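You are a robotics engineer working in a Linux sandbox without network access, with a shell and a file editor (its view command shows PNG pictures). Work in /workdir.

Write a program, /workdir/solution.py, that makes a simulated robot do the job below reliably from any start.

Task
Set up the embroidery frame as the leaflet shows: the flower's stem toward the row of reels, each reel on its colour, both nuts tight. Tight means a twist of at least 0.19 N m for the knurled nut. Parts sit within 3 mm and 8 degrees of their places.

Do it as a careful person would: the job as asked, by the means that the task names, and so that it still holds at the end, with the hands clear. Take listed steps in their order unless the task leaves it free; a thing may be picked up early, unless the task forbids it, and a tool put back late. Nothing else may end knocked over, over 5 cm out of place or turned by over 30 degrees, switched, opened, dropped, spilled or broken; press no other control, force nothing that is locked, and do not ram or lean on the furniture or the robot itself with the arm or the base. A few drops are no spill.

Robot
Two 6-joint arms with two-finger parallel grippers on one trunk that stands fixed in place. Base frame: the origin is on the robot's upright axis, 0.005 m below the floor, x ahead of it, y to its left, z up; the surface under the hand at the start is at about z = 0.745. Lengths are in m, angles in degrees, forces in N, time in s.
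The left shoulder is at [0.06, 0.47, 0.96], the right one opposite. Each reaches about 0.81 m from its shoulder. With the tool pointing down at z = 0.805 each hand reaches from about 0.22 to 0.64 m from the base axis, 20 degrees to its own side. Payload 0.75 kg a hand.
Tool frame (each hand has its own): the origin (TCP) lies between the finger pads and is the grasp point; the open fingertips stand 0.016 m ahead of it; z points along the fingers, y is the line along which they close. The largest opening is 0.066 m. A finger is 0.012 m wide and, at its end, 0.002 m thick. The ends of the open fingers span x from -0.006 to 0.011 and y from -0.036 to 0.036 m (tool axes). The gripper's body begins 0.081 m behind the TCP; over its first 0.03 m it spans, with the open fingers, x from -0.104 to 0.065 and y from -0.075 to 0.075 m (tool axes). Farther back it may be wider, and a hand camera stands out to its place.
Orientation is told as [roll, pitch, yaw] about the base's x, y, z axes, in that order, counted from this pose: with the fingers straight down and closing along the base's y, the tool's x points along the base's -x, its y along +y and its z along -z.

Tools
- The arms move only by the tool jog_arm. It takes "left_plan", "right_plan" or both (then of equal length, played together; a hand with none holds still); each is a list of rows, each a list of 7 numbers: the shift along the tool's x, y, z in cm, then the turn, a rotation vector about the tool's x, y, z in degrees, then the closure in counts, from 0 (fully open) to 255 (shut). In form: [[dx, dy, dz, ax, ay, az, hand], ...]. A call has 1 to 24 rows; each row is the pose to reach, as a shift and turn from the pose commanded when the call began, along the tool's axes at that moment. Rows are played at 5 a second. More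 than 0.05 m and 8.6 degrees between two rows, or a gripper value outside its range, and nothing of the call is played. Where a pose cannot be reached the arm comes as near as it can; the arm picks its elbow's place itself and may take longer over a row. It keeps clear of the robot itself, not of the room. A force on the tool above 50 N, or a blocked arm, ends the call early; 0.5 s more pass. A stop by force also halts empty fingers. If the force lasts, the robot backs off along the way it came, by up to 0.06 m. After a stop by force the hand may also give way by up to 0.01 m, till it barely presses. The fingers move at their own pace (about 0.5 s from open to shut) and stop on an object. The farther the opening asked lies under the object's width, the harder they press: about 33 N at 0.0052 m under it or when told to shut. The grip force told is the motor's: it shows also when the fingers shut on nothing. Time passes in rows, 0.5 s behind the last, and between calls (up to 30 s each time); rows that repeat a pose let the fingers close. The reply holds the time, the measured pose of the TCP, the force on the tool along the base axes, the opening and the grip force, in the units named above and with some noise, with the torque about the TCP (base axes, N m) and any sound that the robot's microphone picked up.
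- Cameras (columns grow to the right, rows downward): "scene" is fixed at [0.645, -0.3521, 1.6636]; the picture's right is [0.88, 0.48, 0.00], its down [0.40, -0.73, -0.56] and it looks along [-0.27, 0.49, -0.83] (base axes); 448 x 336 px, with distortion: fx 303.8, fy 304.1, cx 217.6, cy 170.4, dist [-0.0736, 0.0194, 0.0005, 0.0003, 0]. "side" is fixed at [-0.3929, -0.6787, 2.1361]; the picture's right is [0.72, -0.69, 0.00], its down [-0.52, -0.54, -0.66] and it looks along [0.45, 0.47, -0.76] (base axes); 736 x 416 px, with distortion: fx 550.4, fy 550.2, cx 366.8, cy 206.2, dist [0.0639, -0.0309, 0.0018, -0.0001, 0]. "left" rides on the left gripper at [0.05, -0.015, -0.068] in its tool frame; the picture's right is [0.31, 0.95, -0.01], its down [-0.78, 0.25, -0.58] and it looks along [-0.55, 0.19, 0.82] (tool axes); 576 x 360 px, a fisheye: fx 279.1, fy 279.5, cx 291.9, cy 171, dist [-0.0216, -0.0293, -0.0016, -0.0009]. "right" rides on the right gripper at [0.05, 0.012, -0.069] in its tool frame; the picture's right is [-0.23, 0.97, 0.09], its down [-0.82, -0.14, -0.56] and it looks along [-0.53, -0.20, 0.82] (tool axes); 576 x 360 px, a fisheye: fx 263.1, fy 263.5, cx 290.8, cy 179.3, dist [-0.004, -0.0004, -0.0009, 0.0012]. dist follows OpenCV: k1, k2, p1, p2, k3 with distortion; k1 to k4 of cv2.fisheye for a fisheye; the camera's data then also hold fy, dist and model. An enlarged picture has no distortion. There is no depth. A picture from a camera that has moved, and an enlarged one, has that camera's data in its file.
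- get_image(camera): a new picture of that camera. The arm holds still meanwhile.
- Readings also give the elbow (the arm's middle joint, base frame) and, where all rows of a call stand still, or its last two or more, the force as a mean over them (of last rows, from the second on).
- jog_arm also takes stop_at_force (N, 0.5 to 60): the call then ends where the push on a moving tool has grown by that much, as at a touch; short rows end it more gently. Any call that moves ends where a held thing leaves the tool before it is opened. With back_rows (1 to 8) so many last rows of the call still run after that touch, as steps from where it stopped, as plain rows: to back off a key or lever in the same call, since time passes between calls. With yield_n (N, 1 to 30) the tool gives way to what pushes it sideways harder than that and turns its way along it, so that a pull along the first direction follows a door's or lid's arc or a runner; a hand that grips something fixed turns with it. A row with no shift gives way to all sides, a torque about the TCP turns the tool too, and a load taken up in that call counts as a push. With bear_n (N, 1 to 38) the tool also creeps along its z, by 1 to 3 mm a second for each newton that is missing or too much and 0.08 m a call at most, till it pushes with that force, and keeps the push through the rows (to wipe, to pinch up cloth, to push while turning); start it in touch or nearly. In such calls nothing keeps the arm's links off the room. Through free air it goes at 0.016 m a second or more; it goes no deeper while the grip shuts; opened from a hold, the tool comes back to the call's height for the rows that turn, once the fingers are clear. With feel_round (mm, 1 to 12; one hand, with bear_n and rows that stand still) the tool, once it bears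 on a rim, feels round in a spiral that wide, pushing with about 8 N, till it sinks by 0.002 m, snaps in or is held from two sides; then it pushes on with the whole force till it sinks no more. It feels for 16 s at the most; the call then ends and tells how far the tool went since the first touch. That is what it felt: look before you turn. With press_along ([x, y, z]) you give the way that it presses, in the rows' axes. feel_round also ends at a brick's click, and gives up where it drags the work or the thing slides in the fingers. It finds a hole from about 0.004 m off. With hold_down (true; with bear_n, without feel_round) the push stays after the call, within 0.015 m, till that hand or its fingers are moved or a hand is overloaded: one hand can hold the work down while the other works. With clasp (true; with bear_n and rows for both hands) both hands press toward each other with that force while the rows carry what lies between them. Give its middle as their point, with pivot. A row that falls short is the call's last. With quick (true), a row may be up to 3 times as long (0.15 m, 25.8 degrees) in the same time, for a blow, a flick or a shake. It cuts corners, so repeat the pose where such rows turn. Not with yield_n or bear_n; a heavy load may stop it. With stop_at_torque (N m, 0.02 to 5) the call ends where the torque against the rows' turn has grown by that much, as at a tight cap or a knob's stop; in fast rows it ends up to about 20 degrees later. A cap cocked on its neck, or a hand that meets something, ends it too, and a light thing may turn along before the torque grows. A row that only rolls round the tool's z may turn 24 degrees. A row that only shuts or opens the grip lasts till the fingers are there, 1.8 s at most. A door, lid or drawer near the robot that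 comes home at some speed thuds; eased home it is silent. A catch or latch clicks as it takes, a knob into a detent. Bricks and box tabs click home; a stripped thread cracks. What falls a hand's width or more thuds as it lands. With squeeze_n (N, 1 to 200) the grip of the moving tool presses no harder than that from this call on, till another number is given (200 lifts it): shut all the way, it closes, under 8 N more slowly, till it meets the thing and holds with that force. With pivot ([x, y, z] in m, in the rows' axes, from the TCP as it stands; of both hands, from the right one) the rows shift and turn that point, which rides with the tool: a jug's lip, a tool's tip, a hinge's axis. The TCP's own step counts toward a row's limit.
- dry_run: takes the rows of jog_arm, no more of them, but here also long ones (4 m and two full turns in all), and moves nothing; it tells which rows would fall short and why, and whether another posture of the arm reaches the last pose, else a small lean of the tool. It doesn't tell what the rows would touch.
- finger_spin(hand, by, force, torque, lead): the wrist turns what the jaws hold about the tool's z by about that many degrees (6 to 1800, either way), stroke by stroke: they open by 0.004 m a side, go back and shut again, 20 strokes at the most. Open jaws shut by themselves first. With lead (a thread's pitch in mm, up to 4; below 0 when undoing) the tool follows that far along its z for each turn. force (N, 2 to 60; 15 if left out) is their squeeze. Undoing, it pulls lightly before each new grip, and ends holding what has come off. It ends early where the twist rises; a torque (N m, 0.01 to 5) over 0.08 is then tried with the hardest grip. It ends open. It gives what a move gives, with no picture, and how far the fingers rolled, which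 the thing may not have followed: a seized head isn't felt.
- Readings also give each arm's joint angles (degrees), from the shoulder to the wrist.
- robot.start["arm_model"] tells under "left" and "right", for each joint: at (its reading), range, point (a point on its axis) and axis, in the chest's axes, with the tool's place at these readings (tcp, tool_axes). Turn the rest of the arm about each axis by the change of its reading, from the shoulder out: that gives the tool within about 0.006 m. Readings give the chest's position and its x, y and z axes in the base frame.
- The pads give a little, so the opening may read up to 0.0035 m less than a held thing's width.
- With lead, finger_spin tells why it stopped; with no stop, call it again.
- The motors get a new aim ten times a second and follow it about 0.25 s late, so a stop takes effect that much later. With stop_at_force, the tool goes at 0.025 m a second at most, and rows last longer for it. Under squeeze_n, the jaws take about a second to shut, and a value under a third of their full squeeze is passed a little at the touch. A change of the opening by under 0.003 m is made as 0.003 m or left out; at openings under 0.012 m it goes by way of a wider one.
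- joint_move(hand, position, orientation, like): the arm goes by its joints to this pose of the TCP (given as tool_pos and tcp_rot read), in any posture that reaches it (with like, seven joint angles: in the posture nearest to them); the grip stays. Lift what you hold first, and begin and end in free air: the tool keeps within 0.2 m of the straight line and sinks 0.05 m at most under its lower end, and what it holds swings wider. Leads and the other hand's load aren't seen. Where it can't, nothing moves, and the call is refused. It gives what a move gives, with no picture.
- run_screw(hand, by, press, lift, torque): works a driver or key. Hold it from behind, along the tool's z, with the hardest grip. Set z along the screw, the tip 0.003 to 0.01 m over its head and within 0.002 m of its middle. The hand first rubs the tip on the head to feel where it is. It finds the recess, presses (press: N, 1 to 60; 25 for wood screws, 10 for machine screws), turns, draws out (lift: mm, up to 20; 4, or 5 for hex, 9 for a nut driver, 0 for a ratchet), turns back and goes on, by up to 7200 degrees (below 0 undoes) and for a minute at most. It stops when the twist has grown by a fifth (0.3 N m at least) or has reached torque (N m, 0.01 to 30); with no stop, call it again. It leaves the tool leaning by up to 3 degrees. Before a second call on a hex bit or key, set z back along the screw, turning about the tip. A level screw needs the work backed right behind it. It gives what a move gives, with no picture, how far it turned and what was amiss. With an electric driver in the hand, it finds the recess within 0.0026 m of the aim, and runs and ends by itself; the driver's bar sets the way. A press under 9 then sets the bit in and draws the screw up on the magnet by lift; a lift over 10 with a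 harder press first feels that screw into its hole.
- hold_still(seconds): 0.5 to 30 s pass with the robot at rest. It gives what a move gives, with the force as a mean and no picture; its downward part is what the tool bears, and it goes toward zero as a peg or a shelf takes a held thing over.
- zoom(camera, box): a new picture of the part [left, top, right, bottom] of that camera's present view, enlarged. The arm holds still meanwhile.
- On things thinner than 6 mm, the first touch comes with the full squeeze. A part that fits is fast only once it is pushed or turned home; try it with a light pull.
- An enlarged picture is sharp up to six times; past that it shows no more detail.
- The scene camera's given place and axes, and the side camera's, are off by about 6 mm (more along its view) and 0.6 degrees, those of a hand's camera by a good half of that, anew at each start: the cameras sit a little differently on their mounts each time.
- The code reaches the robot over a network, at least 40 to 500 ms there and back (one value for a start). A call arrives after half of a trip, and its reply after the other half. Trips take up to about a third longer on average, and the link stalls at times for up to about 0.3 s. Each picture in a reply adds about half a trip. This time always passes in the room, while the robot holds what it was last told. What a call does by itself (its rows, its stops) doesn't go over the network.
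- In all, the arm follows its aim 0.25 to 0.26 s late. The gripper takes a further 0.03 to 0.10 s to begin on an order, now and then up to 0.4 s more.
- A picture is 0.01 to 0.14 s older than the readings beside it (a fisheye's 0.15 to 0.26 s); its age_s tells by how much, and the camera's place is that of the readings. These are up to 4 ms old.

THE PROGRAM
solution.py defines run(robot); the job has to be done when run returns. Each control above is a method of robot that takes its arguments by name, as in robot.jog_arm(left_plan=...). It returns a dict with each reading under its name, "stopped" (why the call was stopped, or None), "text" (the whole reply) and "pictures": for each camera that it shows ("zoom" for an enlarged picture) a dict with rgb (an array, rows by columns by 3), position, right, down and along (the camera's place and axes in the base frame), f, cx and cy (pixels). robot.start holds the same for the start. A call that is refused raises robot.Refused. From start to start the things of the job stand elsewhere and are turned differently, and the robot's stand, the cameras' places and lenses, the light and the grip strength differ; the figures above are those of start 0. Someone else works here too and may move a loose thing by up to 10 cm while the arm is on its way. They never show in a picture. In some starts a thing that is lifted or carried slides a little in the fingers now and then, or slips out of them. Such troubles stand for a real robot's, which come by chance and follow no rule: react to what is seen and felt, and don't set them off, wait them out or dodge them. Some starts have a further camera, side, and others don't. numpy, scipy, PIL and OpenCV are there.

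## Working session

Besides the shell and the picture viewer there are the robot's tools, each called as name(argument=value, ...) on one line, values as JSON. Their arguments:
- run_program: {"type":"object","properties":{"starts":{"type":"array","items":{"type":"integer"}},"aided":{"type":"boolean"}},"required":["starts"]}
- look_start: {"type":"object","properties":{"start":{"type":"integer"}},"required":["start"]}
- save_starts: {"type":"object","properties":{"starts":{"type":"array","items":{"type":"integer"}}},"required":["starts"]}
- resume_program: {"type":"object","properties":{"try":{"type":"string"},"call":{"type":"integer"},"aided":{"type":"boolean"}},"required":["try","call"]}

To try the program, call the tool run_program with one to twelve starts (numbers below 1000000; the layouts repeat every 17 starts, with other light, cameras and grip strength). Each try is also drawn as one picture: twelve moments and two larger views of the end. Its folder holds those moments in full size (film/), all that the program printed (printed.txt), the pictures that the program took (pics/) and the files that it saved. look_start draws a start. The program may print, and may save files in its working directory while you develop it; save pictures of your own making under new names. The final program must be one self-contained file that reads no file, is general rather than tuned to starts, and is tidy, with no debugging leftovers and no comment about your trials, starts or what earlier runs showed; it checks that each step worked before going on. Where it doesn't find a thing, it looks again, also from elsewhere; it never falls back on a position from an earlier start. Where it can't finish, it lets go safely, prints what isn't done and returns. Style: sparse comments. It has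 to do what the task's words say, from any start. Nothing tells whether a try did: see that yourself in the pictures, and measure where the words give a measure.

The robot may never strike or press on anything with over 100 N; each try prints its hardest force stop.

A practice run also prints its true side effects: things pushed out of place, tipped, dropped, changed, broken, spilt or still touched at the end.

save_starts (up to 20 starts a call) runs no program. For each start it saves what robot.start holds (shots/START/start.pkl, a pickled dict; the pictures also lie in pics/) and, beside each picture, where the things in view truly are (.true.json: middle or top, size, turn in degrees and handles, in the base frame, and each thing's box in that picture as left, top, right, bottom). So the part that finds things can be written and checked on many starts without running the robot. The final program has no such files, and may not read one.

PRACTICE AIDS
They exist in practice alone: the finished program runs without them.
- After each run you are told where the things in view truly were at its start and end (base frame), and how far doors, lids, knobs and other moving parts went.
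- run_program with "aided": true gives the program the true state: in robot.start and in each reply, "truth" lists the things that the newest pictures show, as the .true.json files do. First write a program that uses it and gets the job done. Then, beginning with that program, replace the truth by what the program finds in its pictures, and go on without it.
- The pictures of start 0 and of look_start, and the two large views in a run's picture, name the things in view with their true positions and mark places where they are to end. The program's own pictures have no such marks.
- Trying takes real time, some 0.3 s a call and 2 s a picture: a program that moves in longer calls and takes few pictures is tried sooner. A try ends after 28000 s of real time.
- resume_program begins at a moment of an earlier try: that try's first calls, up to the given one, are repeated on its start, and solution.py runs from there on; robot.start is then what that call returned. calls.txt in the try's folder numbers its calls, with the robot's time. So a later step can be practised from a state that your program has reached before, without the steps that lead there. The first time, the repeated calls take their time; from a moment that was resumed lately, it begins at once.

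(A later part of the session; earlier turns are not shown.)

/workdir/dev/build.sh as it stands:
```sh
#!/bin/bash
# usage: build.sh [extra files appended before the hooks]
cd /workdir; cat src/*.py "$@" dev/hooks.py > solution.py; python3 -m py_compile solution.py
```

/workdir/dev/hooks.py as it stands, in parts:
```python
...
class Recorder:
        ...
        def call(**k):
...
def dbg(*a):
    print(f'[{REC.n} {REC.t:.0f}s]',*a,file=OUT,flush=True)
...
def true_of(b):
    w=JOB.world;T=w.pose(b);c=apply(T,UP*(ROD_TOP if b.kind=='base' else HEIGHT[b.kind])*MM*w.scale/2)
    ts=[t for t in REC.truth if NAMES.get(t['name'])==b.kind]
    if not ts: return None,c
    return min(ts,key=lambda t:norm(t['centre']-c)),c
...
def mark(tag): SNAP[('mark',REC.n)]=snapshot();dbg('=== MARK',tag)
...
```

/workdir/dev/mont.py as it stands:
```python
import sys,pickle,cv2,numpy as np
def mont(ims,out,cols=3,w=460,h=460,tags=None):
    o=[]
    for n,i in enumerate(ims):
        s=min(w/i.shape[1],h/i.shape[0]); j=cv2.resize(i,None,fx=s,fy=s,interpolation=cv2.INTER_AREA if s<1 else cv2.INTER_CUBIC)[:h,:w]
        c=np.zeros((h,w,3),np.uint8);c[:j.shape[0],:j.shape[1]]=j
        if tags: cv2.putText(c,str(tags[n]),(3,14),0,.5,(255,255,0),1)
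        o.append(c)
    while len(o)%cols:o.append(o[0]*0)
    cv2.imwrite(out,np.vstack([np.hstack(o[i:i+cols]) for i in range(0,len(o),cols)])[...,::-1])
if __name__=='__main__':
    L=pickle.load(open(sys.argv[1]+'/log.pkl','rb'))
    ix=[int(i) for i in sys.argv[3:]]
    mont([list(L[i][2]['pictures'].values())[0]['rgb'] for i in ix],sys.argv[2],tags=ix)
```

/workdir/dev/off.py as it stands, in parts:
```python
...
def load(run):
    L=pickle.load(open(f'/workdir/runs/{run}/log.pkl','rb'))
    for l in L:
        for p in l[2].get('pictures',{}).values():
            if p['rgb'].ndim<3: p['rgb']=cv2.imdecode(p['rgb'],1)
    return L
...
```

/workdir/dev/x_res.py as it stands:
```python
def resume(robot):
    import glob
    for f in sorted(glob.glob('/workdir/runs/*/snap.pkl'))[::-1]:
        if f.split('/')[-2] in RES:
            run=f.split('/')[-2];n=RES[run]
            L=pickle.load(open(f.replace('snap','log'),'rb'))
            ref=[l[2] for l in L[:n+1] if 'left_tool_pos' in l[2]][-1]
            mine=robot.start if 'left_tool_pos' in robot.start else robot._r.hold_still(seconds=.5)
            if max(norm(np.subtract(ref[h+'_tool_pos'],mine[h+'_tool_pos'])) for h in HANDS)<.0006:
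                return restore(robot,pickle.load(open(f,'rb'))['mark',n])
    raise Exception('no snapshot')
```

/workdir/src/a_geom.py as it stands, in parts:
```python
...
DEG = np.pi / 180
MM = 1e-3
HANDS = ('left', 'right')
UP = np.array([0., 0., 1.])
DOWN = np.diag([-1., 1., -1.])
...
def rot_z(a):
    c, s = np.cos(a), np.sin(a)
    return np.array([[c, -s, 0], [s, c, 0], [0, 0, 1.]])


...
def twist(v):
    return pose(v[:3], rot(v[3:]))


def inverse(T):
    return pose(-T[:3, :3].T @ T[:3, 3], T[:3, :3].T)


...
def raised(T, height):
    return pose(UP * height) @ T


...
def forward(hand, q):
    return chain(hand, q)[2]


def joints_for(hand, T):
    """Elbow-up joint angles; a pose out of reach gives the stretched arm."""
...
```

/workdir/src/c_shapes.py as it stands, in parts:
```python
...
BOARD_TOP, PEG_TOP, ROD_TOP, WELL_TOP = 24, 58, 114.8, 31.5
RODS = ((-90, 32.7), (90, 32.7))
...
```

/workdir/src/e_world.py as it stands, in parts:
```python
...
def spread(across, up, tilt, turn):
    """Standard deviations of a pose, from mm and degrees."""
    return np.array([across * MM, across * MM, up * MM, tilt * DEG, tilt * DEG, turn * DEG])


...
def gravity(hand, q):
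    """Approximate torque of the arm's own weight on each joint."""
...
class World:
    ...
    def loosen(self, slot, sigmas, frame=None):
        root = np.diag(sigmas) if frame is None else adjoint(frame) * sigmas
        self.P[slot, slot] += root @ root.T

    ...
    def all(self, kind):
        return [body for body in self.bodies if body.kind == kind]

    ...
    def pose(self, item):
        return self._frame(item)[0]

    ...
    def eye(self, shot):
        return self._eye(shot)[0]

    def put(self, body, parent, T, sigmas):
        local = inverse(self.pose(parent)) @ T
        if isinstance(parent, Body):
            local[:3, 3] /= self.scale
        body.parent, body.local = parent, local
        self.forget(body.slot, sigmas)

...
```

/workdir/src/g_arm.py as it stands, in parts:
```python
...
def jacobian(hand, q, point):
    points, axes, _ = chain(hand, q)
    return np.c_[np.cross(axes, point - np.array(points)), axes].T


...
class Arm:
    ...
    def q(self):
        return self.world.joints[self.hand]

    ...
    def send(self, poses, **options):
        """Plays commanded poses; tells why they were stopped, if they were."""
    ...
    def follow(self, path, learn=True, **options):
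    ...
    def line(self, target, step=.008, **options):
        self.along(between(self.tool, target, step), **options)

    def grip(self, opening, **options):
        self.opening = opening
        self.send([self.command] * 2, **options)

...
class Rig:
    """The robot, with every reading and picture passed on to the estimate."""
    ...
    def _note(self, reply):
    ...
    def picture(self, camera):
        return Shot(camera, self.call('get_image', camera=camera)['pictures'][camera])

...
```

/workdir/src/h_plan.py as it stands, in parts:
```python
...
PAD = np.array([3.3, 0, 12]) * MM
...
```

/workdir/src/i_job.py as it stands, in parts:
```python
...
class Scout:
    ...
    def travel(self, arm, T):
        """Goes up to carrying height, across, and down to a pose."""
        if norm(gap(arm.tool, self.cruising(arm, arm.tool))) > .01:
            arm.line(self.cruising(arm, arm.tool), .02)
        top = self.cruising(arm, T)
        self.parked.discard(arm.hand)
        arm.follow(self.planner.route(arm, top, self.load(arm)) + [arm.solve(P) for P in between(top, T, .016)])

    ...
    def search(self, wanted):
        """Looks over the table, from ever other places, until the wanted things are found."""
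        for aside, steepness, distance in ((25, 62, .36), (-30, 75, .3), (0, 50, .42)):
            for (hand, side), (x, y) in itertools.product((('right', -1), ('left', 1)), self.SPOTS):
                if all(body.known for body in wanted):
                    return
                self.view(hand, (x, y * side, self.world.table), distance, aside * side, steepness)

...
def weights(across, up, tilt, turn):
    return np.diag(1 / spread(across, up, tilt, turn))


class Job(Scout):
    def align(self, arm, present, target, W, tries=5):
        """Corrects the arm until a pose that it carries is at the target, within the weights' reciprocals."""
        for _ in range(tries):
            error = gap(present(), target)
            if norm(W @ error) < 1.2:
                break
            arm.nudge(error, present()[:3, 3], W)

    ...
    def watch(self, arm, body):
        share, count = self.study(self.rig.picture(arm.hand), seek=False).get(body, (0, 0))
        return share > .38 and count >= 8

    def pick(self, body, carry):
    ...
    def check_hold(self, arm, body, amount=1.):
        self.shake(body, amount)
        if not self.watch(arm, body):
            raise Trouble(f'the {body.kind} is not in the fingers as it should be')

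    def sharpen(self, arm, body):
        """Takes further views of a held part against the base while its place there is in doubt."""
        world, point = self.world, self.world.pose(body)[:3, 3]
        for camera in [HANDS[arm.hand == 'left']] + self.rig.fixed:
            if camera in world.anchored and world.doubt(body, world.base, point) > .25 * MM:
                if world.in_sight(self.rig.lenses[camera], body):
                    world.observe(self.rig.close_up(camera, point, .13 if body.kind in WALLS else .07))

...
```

```bash
cd /workdir && cat > dev/brief.py <<'E'
import sys,re
run=sys.argv[1];lo=int(sys.argv[2]) if len(sys.argv)>2 else 0;hi=int(sys.argv[3]) if len(sys.argv)>3 else 99999;lev=int(sys.argv[4]) if len(sys.argv)>4 else 0
Ls=open(f'/workdir/runs/{run}/dbg.txt').read().split('\n');n=0;nud=0
for i,l in enumerate(Ls):
    m=re.match(r'\[(\d+) \d+s\]',l)
    if m: n=int(m[1])
    if not lo<=n<=hi: continue
    l=re.sub(r' +',' ',re.sub(r'^\[(\d+) \d+s\]',r'\1',l)).replace('[ ','[')
    if lev<2:
        if ' nudge' in l: nud+=1;last=l;continue
        if ' moved' in l and not re.search('entered|enter |stuck',' '.join(Ls[i-1:i+2])): continue
        if ' see ' in l:
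            if '|' not in l and lev<1: continue
            if lev<1:
                k=l.split('|')[1].split()[0][:4];l=' '.join(l.split()[:3]+[x for x in l.split('|')[0].split() if x.startswith((k,'base'))])+' |'+l.split('|')[1]
        if nud: l=f'({nud} nudges) '+l;nud=0
    print(l[:220])
E
python3 dev/brief.py 011_start10
```

```text
0 === MARK install cushion
0 carry cushion right cost 0.3 tilt -0 True [0.324, -0.177, 0.769]
3 grip right 54.7 -> 54.3 0.0
(1 nudges) 8 grip right 0.0 -> 40.6 33.1
10 see right base:0.64/155 cush:0.63/93 | cushion err [0.5 -0.5 2. ] tilt 1.6/0 doubt 0.33
10 place cushion
13 see right base:0.69/313 cush:0.55/92 | cushion err [-0.3 -0.8 2.4] tilt 0.1/2 doubt 0.36
13 enter
14 moved right 3 miss [-0.6 1.7 0.3 -0.2 0. 0.5] F [2.3, 2.1, 4.7]
15 see right base:0.73/286 cush:0.51/92 | cushion err [-0.1 -0.2 1.9] tilt 0.8/2 doubt 0.40
(1 nudges) 17 moved right 5 miss [1.1 1.4 2.6 0.4 -0.4 -0. ] F [-4.4, -4.6, 4.8]
17 entered
18 moved right 2 miss [-0.2 -0.1 3.4 -0.1 0.1 0.2] F [0.6, 1.1, 17.8]
19 grip right 52.6 -> 52.6 0.1
21 placed cushion err [0. -0.2 0.6] tilt 0.4/0 [0.3 0.3 0.4 0.3 0.4 0. ]
21 === MARK install post
21 carry post right cost 0.4 tilt 9 True [0.425, -0.017, 0.769]
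24 grip right 37.2 -> 37.6 0.0
(4 nudges) 32 grip right 0.0 -> 24.1 32.9
34 see right base:0.53/8 post:0.78/82 post:0.83/8 | post err [0.8 -0.6 0.2] tilt 0.3/0 doubt 0.61
34 place post
37 see right base:0.90/90 post:0.76/89 | post err [0.3 0.2 -0.3] tilt 0.2/0 doubt 0.42
37 enter
38 moved right 3 miss [-0. 0.6 -0.1 0.1 -0. 0.1] F [14.7, 19.7, 1.1]
39 see right base:0.94/89 post:0.75/88 | post err [-0.2 0.5 -0.2] tilt 0.6/1 doubt 0.46
(7 nudges) 47 moved right 5 miss [1. 0.5 0.4 0.3 -0.1 -0.1] F [-4.6, -5.7, 1.2]
47 entered
48 moved right 21 miss [1.2 1.2 1.2 0.1 0. 0.2] F [-0.4, 0.3, 6.4]
49 grip right 36.1 -> 36.0 0.1
51 placed post err [0.3 1. -0.4] tilt 0.2/0 [0.2 -0.4 -0.3 -0.1 -0.2 -0. ]
51 === MARK install post
51 carry post right cost 0.2 tilt -9 True [0.425, -0.191, 0.769]
55 grip right 37.2 -> 36.0 0.1
(2 nudges) 61 grip right 0.0 -> 24.2 33.2
63 see right base:0.71/23 post:0.82/80 | post err [2.1 -0. 0.2] tilt 0.5/0 doubt 0.72
63 place post
66 see right base:0.91/133 post:0.78/80 | post err [1.7 0. -0.6] tilt 0.2/0 doubt 0.36
66 enter
67 moved right 4 miss [1.2 -0.8 -0.7 -0. 0. 0.1] F [1.1, 2.5, 3.6]
68 see right base:0.86/121 post:0.76/80 | post err [1.6 0.6 1.1] tilt 0.8/1 doubt 0.45
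(4 nudges) 73 moved right 5 miss [0.7 0.2 2.5 0.4 -0.7 0. ] F [0.0, -0.3, 3.2]
73 entered
74 moved right 22 miss [1. 0.5 1.7 0.1 -0.4 -0.1] F [1.6, 2.4, 3.5]
75 grip right 36.1 -> 36.1 0.1
77 placed post err [1.3 0.4 -0.5] tilt 0.2/0 [-0.1 -0.2 -0.3 -0.2 -0.2 -0. ]
77 === MARK install cradle
77 carry cradle left cost 3.0 tilt -26 True [0.425, -0.104, 0.817]
80 grip right 66.0 -> 66.0 0.0
83 grip left 19.8 -> 19.2 0.1
(1 nudges) 88 grip left 0.0 -> 7.5 33.2
90 see left crad:0.51/152 | cradle err [-1.1 1. -0.4] tilt 0.6/0 yaw -78.8/-80.0 doubt 1.08
90 place cradle
94 see left base:0.82/92 crad:0.56/111 | cradle err [0.6 0.2 -0.2] tilt 0.5/1 yaw 89.6/89.0 doubt 1.04
94 enter
95 moved left 3 miss [0.2 -0. -0.2 -0.2 -0.1 -0.1] F [-6.5, 8.9, 0.5]
96 see left base:0.38/101 crad:0.66/108 | cradle err [1.2 0.3 1.6] tilt 0.7/1 yaw 89.5/89.0 doubt 1.07
97 see right base:0.46/169 crad:0.73/350 | cradle err [0.6 -0.1 0.6] tilt 1.0/1 yaw 88.9/89.0 doubt 0.42
98 see side base:0.47/352 crad:0.60/173 | cradle err [0.6 0.1 0.5] tilt 1.1/1 yaw 88.9/89.0 doubt 0.28
(7 nudges) 106 moved left 5 miss [0.1 0.4 -0.5 -0.1 -0.1 -0. ] F [-9.0, 10.6, -0.1]
106 entered
107 moved left 9 miss [0.2 0.3 0.5 -0.2 0.3 -0. ] F [-0.6, 2.5, 3.3]
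108 grip left 19.5 -> 19.5 0.1
110 placed cradle err [-0.7 0.1 0.3] tilt 0.3/0 yaw 90.0/90.0 [0.1 0.4 0.3 -0.2 -0.2 0. ]
110 === MARK install hoop
110 carry hoop right cost 0.7 tilt -9 True [0.426, -0.103, 0.821]
114 grip left 66.0 -> 65.5 0.0
117 grip right 18.8 -> 18.3 0.1
(4 nudges) 125 grip right 0.0 -> 5.9 33.1
127 see right hoop:0.65/84 | hoop err [1.5 0.6 0.5] tilt 0.3/0 yaw -45.9/-46.0 doubt 0.46
127 place hoop
130 see right base:0.67/106 hoop:0.60/72 | hoop err [1. 0.9 1. ] tilt 0.3/0 yaw -90.1/-90.0 doubt 0.40
130 enter
131 moved right 4 miss [-0.2 0.6 -1.1 -0. -0.1 0.3] F [1.9, 0.0, 3.2]
132 see right base:0.72/101 hoop:0.63/78 | hoop err [0.6 0.2 0.5] tilt 0.8/1 yaw -89.7/-90.0 doubt 0.44
133 see side base:0.66/343 hoop:0.77/182 | hoop err [0.4 0. 0.5] tilt 1.0/1 yaw -89.7/-90.0 doubt 0.24
(7 nudges) 141 moved right 5 miss [0.6 0.6 1.6 0.2 -0.2 -0.1] F [-2.5, -2.6, 4.0]
141 entered
142 moved right 1 miss [0.5 1.2 1.2 -0. -0.1 0. ] F [2.3, 2.5, 6.1]
143 grip right 18.0 -> 17.9 0.0
145 placed hoop err [0.5 0.9 0.4] tilt 0.2/0 yaw -89.9/-90.0 [-1.1 0.8 0.7 0.1 0.1 0.3]
145 === MARK install ring
145 carry ring left cost 1.5 tilt -26 True [0.425, -0.103, 0.837]
149 grip right 66.0 -> 65.7 0.1
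152 grip left 26.5 -> 26.5 0.0
(5 nudges) 161 grip left 0.0 -> 14.0 32.8
163 see left ring:0.55/86 | ring err [-3.1 -1.3 0.1] tilt 2.6/0 yaw 46.6/48.0 doubt 0.93
163 place ring
166 see left base:0.79/70 ring:0.83/88 | ring err [0.7 -0.1 0.8] tilt 2.0/3 yaw 90.5/91.0 doubt 0.49
166 enter
167 moved left 4 miss [0.6 -1.6 1.3 -0.4 -0. 0.3] F [-12.1, 16.1, -1.1]
168 see left base:0.78/78 ring:0.80/89 | ring err [0.9 -0. -0.1] tilt 1.2/2 yaw 90.3/91.0 doubt 0.46
169 see right base:0.55/97 ring:0.75/300 | ring err [0.7 0.2 -0.2] tilt 1.7/2 yaw 91.2/91.0 doubt 0.28
170 see side base:0.68/351 ring:0.72/300 | ring err [0.7 0.1 -0.2] tilt 1.8/2 yaw 91.1/91.0 doubt 0.20
(7 nudges) 180 see left base:0.78/77 ring:0.77/83 | ring err [0.6 0.4 0.8] tilt 0.5/1 yaw 89.9/90.0 doubt 0.43
181 see right base:0.54/98 ring:0.75/291 | ring err [0.6 0.5 0.8] tilt 0.5/1 yaw 90.0/90.0 doubt 0.28
182 see side base:0.70/359 ring:0.69/293 | ring err [0.6 0.4 0.8] tilt 0.5/1 yaw 90.0/90.0 doubt 0.20
(1 nudges) 184 moved left 5 miss [-0.5 0.1 1.2 -0.2 -0.2 0. ] F [-3.9, 5.4, 2.5]
184 entered
185 moved left 4 miss [-0.9 0.7 1. -0.2 -0.3 0. ] F [-1.6, -0.6, 4.6]
186 grip left 25.8 -> 25.7 0.0
188 placed ring err [-0.5 0.7 -0.3] tilt 0.1/0 yaw 89.8/90.0 [0.8 0.2 -0. -0.1 -0.1 0. ]
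188 === MARK end
```

View /workdir/runs/011_start10/film.png

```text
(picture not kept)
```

```bash
cd /workdir && cat > dev/x_1.py <<'E'
RES={'011_start10':188}
def tn(tag,b):
    t=true_of(b)[0];tb=true_of(JOB.world.base)[0]
    dbg(tag,t and (t['centre'],t['yaw'],t['tilt'],t['foot_top_z']),tb and (tb['centre'],tb['yaw'],tb['foot_top_z']),'est',(inverse(JOB.world.pose(JOB.world.base))@JOB.world.pose(b))[:3,3]/MM/JOB.world.scale)
def run(robot):
    job=resume(robot);world=job.world;body=world.all('nut')[0]
    seat=pose(np.array([*RODS[1],ROD_TOP])*MM*world.scale)
    carry,direct=job.planner.carry(body,world.pose(world.base)@seat)
    seat=inverse(world.pose(world.base))@carry.goal;arm=job.arms[carry.hand]
    job.pick(body,carry)
    goal=lambda h:raised(world.pose(world.base)@seat,h)
    tool=lambda T:T@inverse(world.pose(body))@arm.tool
    job.travel(arm,tool(goal(.02)));job.check_hold(arm,body)
    arm.line(tool(goal(.005)));job.check_hold(arm,body,.5);job.sharpen(arm,body)
    job.align(arm,lambda:world.pose(body),goal(.004),weights(.4,1.5,1,15),7);mark('hover')
    for h in (0,-.003,-.006):
        arm.line(tool(goal(h)),.002,learn=False);job.check_hold(arm,body,.5);tn('down',body)
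    mark('down')
    for by in (180,720):
        r=job.rig.call('finger_spin',hand=arm.hand,by=by,lead=1.25,force=15,torque=.3);dbg(r['text']);job.rig.picture(arm.hand);tn('spun',body);dbg(arm.q/DEG,arm.width)
E
dev/build.sh dev/x_res.py dev/x_1.py; tail -2 runs/011_start10/calls.txt
```

```text
305 598.3 s jog_arm
306 598.7 s get_image
```

resume_program(try="011_start10", call=306, aided=true)

```text
start 10: the program ran to its end; ended at 779 s after 32 calls; force stops 0; side effects: the hand isn't clear of hf ring; picture: runs/012_start10/film.png
truly, at the start (base frame, m): hoop frame base middle [0.394, -0.106, 0.802], turned -90.0 degrees; frame post middle [0.39, -0.446, 0.771], turned -83.0 degrees; frame post middle [0.265, -0.34, 0.771], turned -64.0 degrees; hoop cradle middle [0.306, 0.207, 0.756], turned -78.0 degrees; hooped flower embroidery middle [0.52, -0.36, 0.754], turned -46.0 degrees; clamp ring middle [0.543, 0.224, 0.751], turned 48.0 degrees; yellow floss reel middle [0.545, -0.117, 0.765], turned 1.0 degrees; green floss reel middle [0.35, -0.276, 0.765], turned 51.0 degrees; pink floss reel middle [0.384, -0.337, 0.765], turned 27.0 degrees; pincushion middle [0.402, -0.278, 0.764], turned 87.0 degrees; knurled nut middle [0.387, -0.514, 0.754], turned -93.0 degrees; knurled nut middle [0.455, -0.492, 0.754], turned 178.0 degrees; pencil cup middle [0.68, 0.132, 0.794], turned -178.0 degrees; embroidery frame leaflet middle [0.695, -0.174, 0.879], turned -86.0 degrees
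truly, at the end (base frame, m): hoop frame base middle [0.397, -0.108, 0.802], turned -90.0 degrees; frame post middle [0.428, -0.021, 0.794], turned -80.0 degrees; frame post middle [0.428, -0.196, 0.794], turned -65.0 degrees; hoop cradle middle [0.428, -0.109, 0.828], turned 90.0 degrees; hooped flower embroidery middle [0.429, -0.108, 0.83], turned -90.0 degrees; clamp ring middle [0.428, -0.108, 0.843], turned 90.0 degrees; yellow floss reel middle [0.323, -0.011, 0.788], turned -28.0 degrees; green floss reel middle [0.323, -0.055, 0.788], turned 111.0 degrees; pink floss reel middle [0.324, -0.099, 0.788], turned 27.0 degrees; pincushion middle [0.328, -0.181, 0.787], turned 87.0 degrees; knurled nut middle [0.429, -0.196, 0.861], turned -14.0 degrees; knurled nut middle [0.455, -0.492, 0.754], turned 178.0 degrees; embroidery frame leaflet middle [0.695, -0.174, 0.879], turned -86.0 degrees; bead box middle [0.264, 0.634, 0.766], turned -78.0 degrees; chalk box middle [0.373, 0.642, 0.755], turned -170.0 degrees; mailer leaflet middle [0.636, 0.599, 0.879], turned -87.0 degrees
truly, parts that move: pink mailer right inner wall turns from 90 (shut) to 0 (open) degrees: 0 at the start, 0 to 0 on the way, 0 at the end
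calls 32, real 206 s, cpu 3 s
```

```bash
cd /workdir && python3 dev/brief.py 012_start10 12 99 2 | grep -v "^left\|^chest\|elbow"
```

```text
12 moved right 1 miss [-0.8 -0.5 -0.1 0.1 0.2 -0.2] F [1.2, -1.4, -1.8]
12 nudge [0.9 0.5 0.4 -0.2 -0.1 0.1]
13 moved right 1 miss [-0.1 -0.3 0.3 0. 0. -0.1] F [-7.1, 0.3, -2.0]
14 grip right 0.0 -> 24.1 33.0
15 moved right 6 miss [-1.6 -0.5 -0.6 0.2 0.2 -0.5] F [-1.2, 1.0, -9.2]
16 see right righ:0.90/39 nut:0.56/63 | nut err [1.5 0.4 0.1] tilt 1.2/0 doubt 0.92
17 moved right 7 miss [-2.4 -1.1 0.2 0.1 0.4 -0.2] F [1.2, -0.4, -7.2]
18 moved right 18 miss [1.8 -0.4 -0.5 0.1 -0.3 -0.2] F [2.4, 1.4, 3.5]
19 see right base:0.82/66 crad:0.47/69 ring:0.75/184 hoop:0.33/33 pink:0.71/19 gree:0.81/13 yell:0.96/5 post:0.92/9 nut:0.52/63 righ:0.46/43 | nut err [-0.1 0.3 0.5] tilt 0.4/1 doubt 0.89
20 moved right 2 miss [2. -0.2 -0.4 0.2 0. 0.1] F [2.8, 2.0, 3.7]
21 see right base:0.85/49 crad:0.53/72 ring:0.75/185 hoop:0.32/28 pink:0.83/16 gree:0.77/8 yell:0.65/3 post:0.94/10 nut:0.49/63 righ:0.36/43 | nut err [0.3 0.2 0.6] tilt 0.8/1 doubt 0.77
21 nudge [-2. 0.3 -0.6 -0.5 0.6 -0.1]
22 moved right 1 miss [-0.1 -0.2 -1.3 -0.1 0.1 0.1] F [-4.6, -3.5, 0.7]
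22 === MARK hover
23 moved right 2 miss [0.4 0.2 0.6 0.2 -0.2 0.1] F [-6.8, -4.7, 1.3]
24 see right base:0.86/49 crad:0.55/74 ring:0.78/178 hoop:0.38/27 pink:0.84/18 gree:0.65/8 yell:0.49/3 post:0.86/10 nut:0.49/63 righ:0.28/43 | nut err [-0.2 -0. 0.5] tilt 0.6/1 doubt 0.72
24 down ([0.427, -0.192, 0.865], -63.0, 1, [0.858, 0.873]) ([0.395, -0.105, 0.802], -90.0, [0.746, 0.858]) est [89.6 33.2 115.4]
25 moved right 2 miss [0. -0.4 1. 0.2 -0.1 -0.1] F [-9.2, -5.2, 0.2]
26 see right base:0.87/46 crad:0.48/76 ring:0.72/173 hoop:0.33/26 pink:0.84/18 gree:0.78/7 yell:0.38/3 post:0.82/10 nut:0.47/63 righ:0.24/43 | nut err [0.4 -0.4 0.8] tilt 0.6/0 doubt 0.69
26 down ([0.426, -0.193, 0.862], -64.0, 0, [0.855, 0.87]) ([0.395, -0.106, 0.802], -90.0, [0.746, 0.858]) est [89.9 32.8 112.6]
27 moved right 2 miss [0. -0.1 3.8 0.3 -0.5 0. ] F [-9.8, -6.4, 3.0]
28 see right base:0.92/46 crad:0.50/76 ring:0.73/172 hoop:0.31/26 pink:0.76/18 gree:0.76/7 yell:0.43/3 post:0.85/10 nut:0.49/63 righ:0.23/43 | nut err [0.4 -0.3 0.7] tilt 0.8/0 doubt 0.67
28 down ([0.426, -0.193, 0.862], -64.0, 0, [0.855, 0.87]) ([0.395, -0.106, 0.802], -90.0, [0.746, 0.858]) est [89.9 32.8 112.5]
28 === MARK down
29 STOPPED finger_spin the arm has no room for the strokes
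29 TEXT finger_spin ['fingers rolled: 153.0', 'strokes: 5', 'stopped: the arm has no room for the strokes']
29 time_s: 686.3
right_tool_pos: [0.4272, -0.1961, 0.8722]
right_tcp_rot: [-1.8, -1.0, -140.2]
right_contact_force: [2.9, 7.9, 1.3]
right_ft_torque: [-0.28, 0.12, 0.1]
right_gripper_width: 0.0241
right_gripper_force: 13.1
right_joint angles: [36.0, 27.3, 0.0, 87.9, 1.9, 65.9, 175.3]
fingers rolled: 153.0
strokes: 5
stopped: the arm has no room for the strokes
30 spun ([0.428, -0.193, 0.862], 145.0, 0, [0.855, 0.869]) ([0.396, -0.106, 0.802], -90.0, [0.746, 0.858]) est [89.6 35.9 111.4]
30 [36. 27.2 87.9 1.9 66. 175.4] 0.0241
31 TEXT finger_spin ['fingers rolled: 161.0', 'strokes: 4']
31 time_s: 778.4
right_tool_pos: [0.4298, -0.1947, 0.8631]
right_tcp_rot: [-1.7, 0.6, -94.8]
right_contact_force: [4.8, 3.7, 0.6]
right_mean force: [6.15, 4.03, 0.73]
right_ft_torque: [0.03, -0.03, 0.03]
right_gripper_width: 0.066
right_gripper_force: 0.0
right_joint angles: [36.0, 28.4, 0.0, 87.9, 1.7, 64.6, 130.0]
fingers rolled: 161.0
strokes: 4
32 spun ([0.429, -0.196, 0.861], -14.0, 0, [0.854, 0.869]) ([0.397, -0.108, 0.802], -90.0, [0.746, 0.858]) est [86.8 36.2 102.1]
32 [36. 28.4 87.9 1.7 64.6 130. ] 0.066
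32 === MARK end
```

```bash
cd /workdir && cat > dev/x_1.py <<'E'
RES={'011_start10':188}
def tn(tag,b):
    t=true_of(b)[0];tb=true_of(JOB.world.base)[0]
    dbg(tag,t and (t['centre'],t['yaw'],t['tilt'],t['foot_top_z']),tb and (tb['centre'],tb['yaw'],tb['tilt']),'est',(inverse(JOB.world.pose(JOB.world.base))@JOB.world.pose(b))[:3,3]/MM/JOB.world.scale)
def run(robot):
    job=resume(robot);world=job.world;body=world.all('nut')[0]
    seat=pose(np.array([*RODS[1],ROD_TOP])*MM*world.scale)
    carry,direct=job.planner.carry(body,world.pose(world.base)@seat)
    carry=carry._replace(grasp=carry.grasp._replace(tool=carry.grasp.tool@pose([PAD[0],0,0])))
    seat=inverse(world.pose(world.base))@carry.goal;arm=job.arms[carry.hand]
    job.pick(body,carry)
    goal=lambda h:raised(world.pose(world.base)@seat,h)
    tool=lambda T:T@inverse(world.pose(body))@arm.tool
    job.travel(arm,tool(goal(.02)));job.check_hold(arm,body)
    arm.line(tool(goal(.005)));job.check_hold(arm,body,.5);job.sharpen(arm,body)
    job.align(arm,lambda:world.pose(body),goal(.004),weights(.4,1.5,1,15),7);mark('hover')
    arm.line(tool(goal(-.005)),.002,learn=False);job.check_hold(arm,body,.5);tn('down',body)
    mark('down')
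    def roll(a,step=8,**k):
        n=int(abs(a)/step)+1;C=arm.command;s=arm.send([C@pose(R=rot_z(a*DEG*k/n)) for k in list(range(1,n+1))+[n]],**k)
        dbg('roll',a,'Tz',job.rig.last[arm.hand+'_ft_torque'],'F',job.rig.last[arm.hand+'_contact_force'],'lag %.2f'%((joints_for(arm.hand,arm.command)[5]-arm.q[5])/DEG),'q6 %.1f'%(arm.q[5]/DEG),'w',arm.width,s)
    world.put(body,world.base,goal(-.0025),spread(.3,1,.3,0))
    for k in range(10):
        arm.grip(0,squeeze_n=10)
        roll(150-arm.q[5]/DEG)
        arm.grip(.034);world.loosen(world.base.slot,spread(1,0,0,.5));world.loosen(body.slot,spread(0,1,0,0));job.watch(arm,body);tn('spun',body)
        roll(-150-arm.q[5]/DEG)
        z=world.pose(body)[2,3]+.019-arm.tool[2,3]
        arm.follow([arm.q+np.eye(6)[1]*z/jacobian(arm.hand,arm.q,arm.tool[:3,3])[2,1]],learn=False)
        dbg('off',(inverse(arm.tool)@world.pose(body))[:3,3]/MM);mark('stroke')
E
dev/build.sh dev/x_res.py dev/x_1.py
```

```text
(no output)
```

resume_program(try="011_start10", call=306, aided=true)

```text
start 10: the program ran to its end; ended at 886 s after 104 calls; force stops 0; side effects: hf nut0 is still touched; picture: runs/013_start10/film.png
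truly, at the start (base frame, m): hoop frame base middle [0.394, -0.106, 0.802], turned -90.0 degrees; frame post middle [0.39, -0.446, 0.771], turned -83.0 degrees; frame post middle [0.265, -0.34, 0.771], turned -64.0 degrees; hoop cradle middle [0.306, 0.207, 0.756], turned -78.0 degrees; hooped flower embroidery middle [0.52, -0.36, 0.754], turned -46.0 degrees; clamp ring middle [0.543, 0.224, 0.751], turned 48.0 degrees; yellow floss reel middle [0.545, -0.117, 0.765], turned 1.0 degrees; green floss reel middle [0.35, -0.276, 0.765], turned 51.0 degrees; pink floss reel middle [0.384, -0.337, 0.765], turned 27.0 degrees; pincushion middle [0.402, -0.278, 0.764], turned 87.0 degrees; knurled nut middle [0.387, -0.514, 0.754], turned -93.0 degrees; knurled nut middle [0.455, -0.492, 0.754], turned 178.0 degrees; pencil cup middle [0.68, 0.132, 0.794], turned -178.0 degrees; embroidery frame leaflet middle [0.695, -0.174, 0.879], turned -86.0 degrees
truly, at the end (base frame, m): hoop frame base middle [0.391, -0.08, 0.802], turned -88.0 degrees; frame post middle [0.42, 0.008, 0.794], turned -78.0 degrees; frame post middle [0.424, -0.166, 0.794], turned -64.0 degrees; hoop cradle middle [0.423, -0.079, 0.828], turned 92.0 degrees; hooped flower embroidery middle [0.423, -0.081, 0.83], turned -88.0 degrees; clamp ring middle [0.423, -0.078, 0.843], turned 92.0 degrees; yellow floss reel middle [0.315, 0.015, 0.788], turned -26.0 degrees; green floss reel middle [0.317, -0.028, 0.788], turned 113.0 degrees; pink floss reel middle [0.317, -0.072, 0.788], turned 29.0 degrees; pincushion middle [0.323, -0.154, 0.787], turned 88.0 degrees; knurled nut middle [0.425, -0.166, 0.855], turned 155.0 degrees; knurled nut middle [0.455, -0.492, 0.754], turned 178.0 degrees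; embroidery frame leaflet middle [0.695, -0.174, 0.879], turned -86.0 degrees; bead box middle [0.264, 0.634, 0.766], turned -78.0 degrees; chalk box middle [0.373, 0.642, 0.755], turned -170.0 degrees; mailer leaflet middle [0.636, 0.599, 0.879], turned -87.0 degrees
calls 104, real 433 s, cpu 4 s
```

```bash
cd /workdir && python3 dev/brief.py 013_start10 20 199 0 | grep -v "grip right 34\|roll -"
```

```text
20 see right base:0.88/52 nut:0.54/62 | nut err [-0.1 0.2 0.4] tilt 0.3/1 doubt 0.69
(5 nudges) 25 === MARK hover
27 see right base:0.88/53 nut:0.56/61 | nut err [0. 0.6 0.3] tilt 0.2/0 doubt 0.65
27 down ([0.426, -0.193, 0.862], -63.0, 0, [0.855, 0.87]) ([0.395, -0.105, 0.802], -90.0, 0) est [90. 32.3 112.1]
27 === MARK down
28 grip right 0.0 -> 24.4 12.0
29 roll 144.42372996898214 Tz [-0.26, 0.17, 0.11] F [2.6, 1.9, 11.1] lag 0.53 q6 149.6 w 0.0244 None
31 spun ([0.426, -0.193, 0.862], 153.0, 0, [0.855, 0.869]) ([0.395, -0.105, 0.802], -90.0, 0) est [89.9 32.6 112.1]
34 off [-0.7 -0.3 18.8]
34 === MARK stroke
35 grip right 0.0 -> 24.7 9.0
37 roll 299.0974839320751 Tz [-0.24, 0.06, 0.09] F [5.1, 3.7, -2.4] lag -0.01 q6 150.1 w 0.0246 None
39 spun ([0.426, -0.194, 0.861], -146.0, 0, [0.854, 0.868]) ([0.395, -0.107, 0.802], -91.0, 0) est [89.9 32.6 111.3]
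42 off [-1.6 2. 20.9]
42 === MARK stroke
43 grip right 0.0 -> 24.6 9.0
45 roll 299.9520235852749 Tz [-0.02, 0.15, 0.06] F [-1.4, -0.3, 0.5] lag 0.22 q6 149.5 w 0.0246 None
47 spun ([0.426, -0.194, 0.86], -85.0, 0, [0.853, 0.867]) ([0.395, -0.106, 0.802], -90.0, 0) est [89.9 32.6 110.1]
50 off [-0.8 1.1 18.7]
50 === MARK stroke
51 grip right 0.0 -> 24.7 8.0
53 roll 299.4096541644167 Tz [-0.26, 0.02, 0.08] F [3.7, 4.0, 0.3] lag 0.47 q6 149.5 w 0.0247 None
55 spun ([0.426, -0.195, 0.859], -23.0, 0, [0.852, 0.866]) ([0.395, -0.107, 0.802], -91.0, 0) est [89.9 32.6 109.2]
58 off [-1.6 1.6 20.2]
58 === MARK stroke
59 grip right 0.0 -> 24.6 9.2
61 roll 299.17451863227035 Tz [0.22, -0.37, 0.03] F [-9.0, -7.4, -0.1] lag 0.55 q6 149.3 w 0.0246 None
63 spun ([0.427, -0.195, 0.858], 39.0, 0, [0.851, 0.865]) ([0.396, -0.107, 0.802], -90.0, 0) est [89.9 32.6 108. ]
66 off [-0.7 0.4 19. ]
66 === MARK stroke
67 grip right 0.0 -> 24.6 8.8
69 roll 299.43464157275355 Tz [0.01, -0.09, 0.11] F [2.4, 1.8, -1.7] lag 0.31 q6 149.9 w 0.0244 None
71 spun ([0.426, -0.195, 0.857], 101.0, 0, [0.85, 0.864]) ([0.396, -0.108, 0.802], -90.0, 0) est [89.9 32.5 107. ]
74 off [-0.8 1.7 20.5]
74 === MARK stroke
75 grip right 0.0 -> 24.4 8.5
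77 roll 299.6715180946242 Tz [-0.17, 0.05, 0.07] F [0.9, 0.2, 4.8] lag 0.28 q6 149.5 w 0.0244 None
79 spun ([0.427, -0.195, 0.856], 164.0, 0, [0.849, 0.863]) ([0.396, -0.108, 0.802], -90.0, 0) est [90. 32.5 106. ]
82 off [0.9 -0.6 17.8]
82 === MARK stroke
83 grip right 0.0 -> 24.2 9.2
85 roll 299.651766667323 Tz [0.25, -0.25, 0.0] F [-1.6, -0.6, -2.4] lag 0.14 q6 149.8 w 0.0241 None
87 spun ([0.426, -0.196, 0.855], -134.0, 0, [0.848, 0.862]) ([0.395, -0.108, 0.802], -91.0, 0) est [90. 32.5 104.9]
90 off [-1. 0.1 19.9]
90 === MARK stroke
91 grip right 0.0 -> 24.1 9.2
92 STOPPED jog_arm stopped in row 23 (right hand): the held thing left the tool; the commanded pose is now the measured one
92 TEXT jog_arm ['stopped in row 23 (right hand): the held thing left the tool; the commanded pose is now the measured one']
92 roll 299.46057908766045 Tz [0.12, -0.15, 0.0] F [-1.6, -0.9, -1.0] lag -0.20 q6 29.3 w 0.0 stopped in row 23 (right hand): the held thing left the tool; the commanded pose is now the measured one
94 spun ([0.439, -0.191, 0.855], 156.0, 0, [0.847, 0.862]) ([0.404, -0.105, 0.802], -87.0, 0) est [90. 32.5 104.9]
96 off [-2.9 -6.1 19. ]
96 === MARK stroke
97 grip right 0.0 -> 0.0 23.0
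99 roll 299.54662980335905 Tz [0.15, -0.19, 0.06] F [0.8, 0.5, -3.8] lag 0.11 q6 150.0 w 0.0 None
101 spun ([0.425, -0.166, 0.855], 155.0, 0, [0.847, 0.862]) ([0.391, -0.08, 0.802], -88.0, 0) est [90. 32.5 104.9]
104 off [-2.5 -6.7 18.7]
104 === MARK stroke
104 === MARK end
```

```bash
cd /workdir && cat > dev/x_1.py <<'E'
RES={'013_start10':90}
def tn(b):
    t=true_of(b)[0];tb=true_of(JOB.world.base)[0]
    return t and (t['centre'],t['yaw']),tb and (tb['centre'][:2],tb['yaw'])
def run(robot):
    job=resume(robot);world=job.world;body=world.all('nut')[0];arm=job.arms['right']
    job.align(arm,lambda:arm.tool@pose([.001,0,0]),pose(world.pose(body)[:3,3]+UP*.018,arm.tool[:3,:3]),weights(.5,.7,1,15),7)
    arm.grip(0,squeeze_n=200);mark('gripped')
    def roll(a,step=8,**k):
        n=int(abs(a)/step)+1;C=arm.command;s=arm.send([C@pose(R=rot_z(a*DEG*k/n)) for k in list(range(1,n+1))+[n]],**k)
        job.rig.call('zoom',camera='right',box=[150,50,450,330])
        dbg('Tz',job.rig.last[arm.hand+'_ft_torque'],'lag %.2f'%((joints_for(arm.hand,arm.command)[5]-arm.q[5])/DEG),'q6 %.1f'%(arm.q[5]/DEG),'w',arm.width,s,tn(body));return s
    for k in range(24):
        if roll(6): break
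E
dev/build.sh dev/x_res.py dev/x_1.py
```

```text
(no output)
```

resume_program(try="013_start10", call=396, aided=true)

```text
start 10: the program ran to its end; ended at 895 s after 56 calls; force stops 0; side effects: hf nut0 is still touched; picture: runs/014_start10/film.png
truly, at the start (base frame, m): hoop frame base middle [0.394, -0.106, 0.802], turned -90.0 degrees; frame post middle [0.39, -0.446, 0.771], turned -83.0 degrees; frame post middle [0.265, -0.34, 0.771], turned -64.0 degrees; hoop cradle middle [0.306, 0.207, 0.756], turned -78.0 degrees; hooped flower embroidery middle [0.52, -0.36, 0.754], turned -46.0 degrees; clamp ring middle [0.543, 0.224, 0.751], turned 48.0 degrees; yellow floss reel middle [0.545, -0.117, 0.765], turned 1.0 degrees; green floss reel middle [0.35, -0.276, 0.765], turned 51.0 degrees; pink floss reel middle [0.384, -0.337, 0.765], turned 27.0 degrees; pincushion middle [0.402, -0.278, 0.764], turned 87.0 degrees; knurled nut middle [0.387, -0.514, 0.754], turned -93.0 degrees; knurled nut middle [0.455, -0.492, 0.754], turned 178.0 degrees; pencil cup middle [0.68, 0.132, 0.794], turned -178.0 degrees; embroidery frame leaflet middle [0.695, -0.174, 0.879], turned -86.0 degrees
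truly, at the end (base frame, m): hoop frame base middle [0.444, -0.101, 0.802], turned -124.0 degrees; frame post middle [0.518, -0.047, 0.794], turned -114.0 degrees; frame post middle [0.42, -0.191, 0.794], turned -99.0 degrees; hoop cradle middle [0.47, -0.119, 0.828], turned 56.0 degrees; hooped flower embroidery middle [0.471, -0.119, 0.83], turned -123.0 degrees; clamp ring middle [0.471, -0.119, 0.843], turned 56.0 degrees; yellow floss reel middle [0.437, 0.021, 0.788], turned -61.0 degrees; green floss reel middle [0.412, -0.015, 0.788], turned 77.0 degrees; pink floss reel middle [0.388, -0.051, 0.788], turned -7.0 degrees; pincushion middle [0.346, -0.122, 0.788], turned 53.0 degrees; knurled nut middle [0.421, -0.191, 0.855], turned 98.0 degrees; knurled nut middle [0.455, -0.492, 0.754], turned 178.0 degrees; embroidery frame leaflet middle [0.703, -0.175, 0.879], turned -87.0 degrees; bead box middle [0.264, 0.634, 0.766], turned -78.0 degrees; chalk box middle [0.373, 0.642, 0.755], turned -170.0 degrees; mailer leaflet middle [0.636, 0.599, 0.879], turned -87.0 degrees
calls 56, real 137 s, cpu 1 s
```

```bash
cd /workdir && python3 dev/brief.py 014_start10
```

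```text
(7 nudges) 8 grip right 0.0 -> 23.7 33.1
8 === MARK gripped
10 Tz [-0.03, -0.43, 0.07] lag 0.36 q6 -143.8 w 0.0237 None (([0.425, -0.196, 0.855], -139.0), ([0.395, -0.108], -91.0))
12 Tz [-0.56, -0.12, 0.11] lag 0.76 q6 -138.2 w 0.0237 None (([0.425, -0.196, 0.855], -145.0), ([0.395, -0.108], -91.0))
14 Tz [-0.59, 0.05, 0.08] lag 0.81 q6 -132.3 w 0.0237 None (([0.425, -0.196, 0.855], -150.0), ([0.395, -0.108], -91.0))
16 Tz [0.05, -0.35, 0.09] lag 0.50 q6 -126.0 w 0.0237 None (([0.425, -0.196, 0.855], -157.0), ([0.395, -0.108], -91.0))
18 Tz [-0.04, -0.35, 0.09] lag 0.75 q6 -120.2 w 0.0237 None (([0.425, -0.196, 0.855], -163.0), ([0.395, -0.108], -91.0))
20 Tz [0.16, -0.02, 0.03] lag 0.10 q6 -113.6 w 0.0237 None (([0.425, -0.196, 0.855], -169.0), ([0.395, -0.108], -91.0))
22 Tz [0.1, -0.43, 0.12] lag 0.63 q6 -108.1 w 0.0237 None (([0.425, -0.196, 0.855], -175.0), ([0.395, -0.108], -91.0))
24 Tz [0.17, -0.48, 0.12] lag 0.61 q6 -102.1 w 0.0237 None (([0.425, -0.196, 0.855], 179.0), ([0.395, -0.108], -91.0))
26 Tz [0.23, 0.02, 0.06] lag 0.29 q6 -95.8 w 0.0237 None (([0.425, -0.196, 0.855], 173.0), ([0.395, -0.108], -91.0))
28 Tz [-0.2, -0.05, 0.15] lag 0.88 q6 -90.3 w 0.0237 None (([0.425, -0.196, 0.855], 168.0), ([0.395, -0.108], -91.0))
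30 Tz [0.1, -0.38, 0.22] lag 0.92 q6 -84.4 w 0.0237 None (([0.425, -0.196, 0.855], 162.0), ([0.395, -0.108], -91.0))
32 Tz [0.13, 0.1, 0.23] lag 0.81 q6 -78.3 w 0.0237 None (([0.425, -0.196, 0.855], 156.0), ([0.395, -0.108], -91.0))
34 Tz [0.25, -0.51, 0.36] lag 1.65 q6 -73.1 w 0.0235 None (([0.424, -0.196, 0.855], 151.0), ([0.394, -0.108], -91.0))
36 Tz [-0.21, 0.03, 0.51] lag 1.96 q6 -67.4 w 0.0235 None (([0.424, -0.196, 0.855], 145.0), ([0.394, -0.108], -91.0))
38 Tz [-0.11, 0.35, 0.45] lag 1.79 q6 -61.3 w 0.0234 None (([0.423, -0.196, 0.855], 141.0), ([0.394, -0.107], -91.0))
40 Tz [-0.14, -0.15, 0.68] lag 2.65 q6 -56.1 w 0.0234 None (([0.423, -0.195, 0.855], 137.0), ([0.394, -0.107], -92.0))
42 Tz [-0.15, -0.13, 0.57] lag 2.61 q6 -50.1 w 0.0235 None (([0.423, -0.194, 0.855], 133.0), ([0.397, -0.105], -93.0))
44 Tz [-0.39, -0.12, 0.41] lag 1.84 q6 -43.3 w 0.0235 None (([0.423, -0.194, 0.855], 127.0), ([0.404, -0.103], -98.0))
46 Tz [-0.41, -0.13, 0.45] lag 1.92 q6 -37.4 w 0.0235 None (([0.423, -0.194, 0.855], 122.0), ([0.413, -0.101], -104.0))
48 Tz [-0.02, -0.34, 0.5] lag 2.17 q6 -31.6 w 0.0237 None (([0.423, -0.193, 0.855], 116.0), ([0.42, -0.1], -109.0))
50 Tz [-0.1, -0.47, 0.55] lag 2.24 q6 -25.7 w 0.0237 None (([0.422, -0.192, 0.855], 111.0), ([0.428, -0.1], -114.0))
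52 Tz [-0.09, -0.33, 0.54] lag 2.07 q6 -19.5 w 0.0237 None (([0.422, -0.192, 0.855], 105.0), ([0.437, -0.101], -119.0))
54 Tz [-0.2, -0.45, 0.6] lag 2.72 q6 -14.2 w 0.0237 None (([0.422, -0.192, 0.855], 100.0), ([0.444, -0.102], -124.0))
56 Tz [-0.1, -0.27, 0.75] lag 2.99 q6 -8.5 w 0.0238 None (([0.421, -0.191, 0.855], 98.0), ([0.444, -0.101], -124.0))
56 === MARK end
```

```bash
cd /workdir && cat > dev/lagfit.py <<'E'
exec(open('/workdir/dev/off.py').read())
def series(runs):
    cmd={};rows=[]
    for run in runs:
        L=pickle.load(open(f'/workdir/runs/{run}/log.pkl','rb'));rig=Rig.__new__(Rig);rig.world=World();rig.last={}
        for n,k,r in L:
            if 'refused' in r: continue
            rig._note(r)
            if n=='joint_move': cmd[k['hand']]=pose(k['position'],Rotation.from_euler('xyz',k['orientation'],degrees=True).as_matrix()@DOWN)
            if n=='jog_arm':
                h='left' if 'left_plan' in k else 'right';p=np.array(k[h+'_plan'][-1]);cmd[h]=cmd[h]@twist(np.r_[p[:3]/100,p[3:6]*DEG])
                if r['stopped']: break
                q=rig.world.joints[h];w=np.r_[r.get(h+'_mean force',r[h+'_contact_force']),r[h+'_ft_torque']]
                rows.append((h,q,(joints_for(h,cmd[h])-q)/DEG,jacobian(h,q,forward(h,q)[:3,3]).T@w,gravity(h,q)))
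    return rows
if __name__=='__main__':
  for run in sys.argv[1:]:
    R=series([run])
    for h in HANDS:
        lag,tau,g=[np.array([r[i] for r in R if r[0]==h]) for i in (2,3,4)]
        if len(lag)<20: continue
        print(run,h,len(lag))
        for j in range(6):
            A=np.c_[tau[:,j],g[:,j],np.ones(len(g))];c=np.linalg.lstsq(A,lag[:,j],rcond=1e-6)[0];print('  ',j,np.round(c,3).tolist(),'res %.3f sd %.2f'%((A@c-lag[:,j]).std(),lag[:,j].std()))
E
export OMP_NUM_THREADS=1 OPENBLAS_NUM_THREADS=1; python3 dev/lagfit.py 010_start10 010_start0
cat > dev/x_1.py <<'E'
RES={'014_start10':8}
def tn(b):
    t=true_of(b)[0];tb=true_of(JOB.world.base)[0]
    return t and (t['centre'],t['yaw']),tb and (tb['centre'][:2],tb['yaw'])
def run(robot):
    job=resume(robot);world=job.world;body=world.all('nut')[0];arm=job.arms['right']
    def roll(a,step=8,**k):
        n=int(abs(a)/step)+1;C=arm.command;s=arm.send([C@pose(R=rot_z(a*DEG*k/n)) for k in list(range(1,n+1))+[n]],**k)
        job.rig.call('zoom',camera='right',box=[150,50,450,330])
        dbg('Tz',job.rig.last[arm.hand+'_ft_torque'],job.rig.last[arm.hand+'_contact_force'],'q',arm.q/DEG,'w',arm.width,tn(body));return s
    roll(-10)
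    roll(130,stop_at_torque=.12)
    roll(-100)
    roll(130,stop_at_torque=.2)
    roll(-60)
    roll(90,4,stop_at_torque=.2)
    roll(30,2,stop_at_torque=.3)
    roll(30,2,stop_at_torque=.3)
E
dev/build.sh dev/x_res.py dev/x_1.py
```

```text
010_start10 right 85
   0 [-0.057, 0.0, 0.007] res 0.120 sd 0.12
   1 [-0.325, -0.037, -0.711] res 0.700 sd 0.93
   2 [-0.128, -0.189, 0.529] res 0.351 sd 0.49
   3 [-0.137, -0.915, 0.018] res 0.150 sd 0.16
   4 [-0.004, 0.973, -0.212] res 0.336 sd 0.34
   5 [-2.08, 0.0, 0.017] res 0.246 sd 0.26
010_start0 left 57
   0 [-0.079, 0.0, -0.002] res 0.123 sd 0.12
   1 [-0.404, -0.081, -0.574] res 0.543 sd 0.93
   2 [-0.14, 0.081, -0.421] res 0.286 sd 0.39
   3 [0.024, -1.025, 0.047] res 0.178 sd 0.20
   4 [-0.064, -1.134, -0.137] res 0.290 sd 0.32
   5 [-0.314, 0.0, 0.046] res 0.237 sd 0.24
010_start0 right 26
   0 [0.032, 0.0, -0.084] res 0.147 sd 0.15
   1 [-0.219, -0.012, -0.968] res 0.816 sd 0.95
   2 [-0.114, -0.017, -0.288] res 0.344 sd 0.48
   3 [0.12, -0.699, 0.06] res 0.129 sd 0.16
   4 [-0.006, -1.016, 0.011] res 0.240 sd 0.26
   5 [-2.482, 0.0, -0.032] res 0.165 sd 0.18
```

resume_program(try="014_start10", call=404, aided=true)

```text
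start 10: the program ran to its end; ended at 885 s after 16 calls; force stops 0; side effects: hf nut0 is still touched; picture: runs/015_start10/film.png
truly, at the start (base frame, m): hoop frame base middle [0.394, -0.106, 0.802], turned -90.0 degrees; frame post middle [0.39, -0.446, 0.771], turned -83.0 degrees; frame post middle [0.265, -0.34, 0.771], turned -64.0 degrees; hoop cradle middle [0.306, 0.207, 0.756], turned -78.0 degrees; hooped flower embroidery middle [0.52, -0.36, 0.754], turned -46.0 degrees; clamp ring middle [0.543, 0.224, 0.751], turned 48.0 degrees; yellow floss reel middle [0.545, -0.117, 0.765], turned 1.0 degrees; green floss reel middle [0.35, -0.276, 0.765], turned 51.0 degrees; pink floss reel middle [0.384, -0.337, 0.765], turned 27.0 degrees; pincushion middle [0.402, -0.278, 0.764], turned 87.0 degrees; knurled nut middle [0.387, -0.514, 0.754], turned -93.0 degrees; knurled nut middle [0.455, -0.492, 0.754], turned 178.0 degrees; pencil cup middle [0.68, 0.132, 0.794], turned -178.0 degrees; embroidery frame leaflet middle [0.695, -0.174, 0.879], turned -86.0 degrees
truly, at the end (base frame, m): hoop frame base middle [0.394, -0.108, 0.802], turned -91.0 degrees; frame post middle [0.427, -0.022, 0.794], turned -81.0 degrees; frame post middle [0.424, -0.196, 0.794], turned -66.0 degrees; hoop cradle middle [0.426, -0.109, 0.828], turned 89.0 degrees; hooped flower embroidery middle [0.428, -0.109, 0.83], turned -91.0 degrees; clamp ring middle [0.426, -0.108, 0.843], turned 89.0 degrees; yellow floss reel middle [0.323, -0.009, 0.788], turned -29.0 degrees; green floss reel middle [0.323, -0.053, 0.788], turned 110.0 degrees; pink floss reel middle [0.322, -0.096, 0.788], turned 26.0 degrees; pincushion middle [0.324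, -0.179, 0.787], turned 86.0 degrees; knurled nut middle [0.424, -0.196, 0.855], turned 145.0 degrees; knurled nut middle [0.455, -0.492, 0.754], turned 178.0 degrees; embroidery frame leaflet middle [0.695, -0.174, 0.879], turned -86.0 degrees; bead box middle [0.264, 0.634, 0.766], turned -78.0 degrees; chalk box middle [0.373, 0.642, 0.755], turned -170.0 degrees; mailer leaflet middle [0.636, 0.599, 0.879], turned -87.0 degrees
calls 16, real 91 s, cpu 1 s
```

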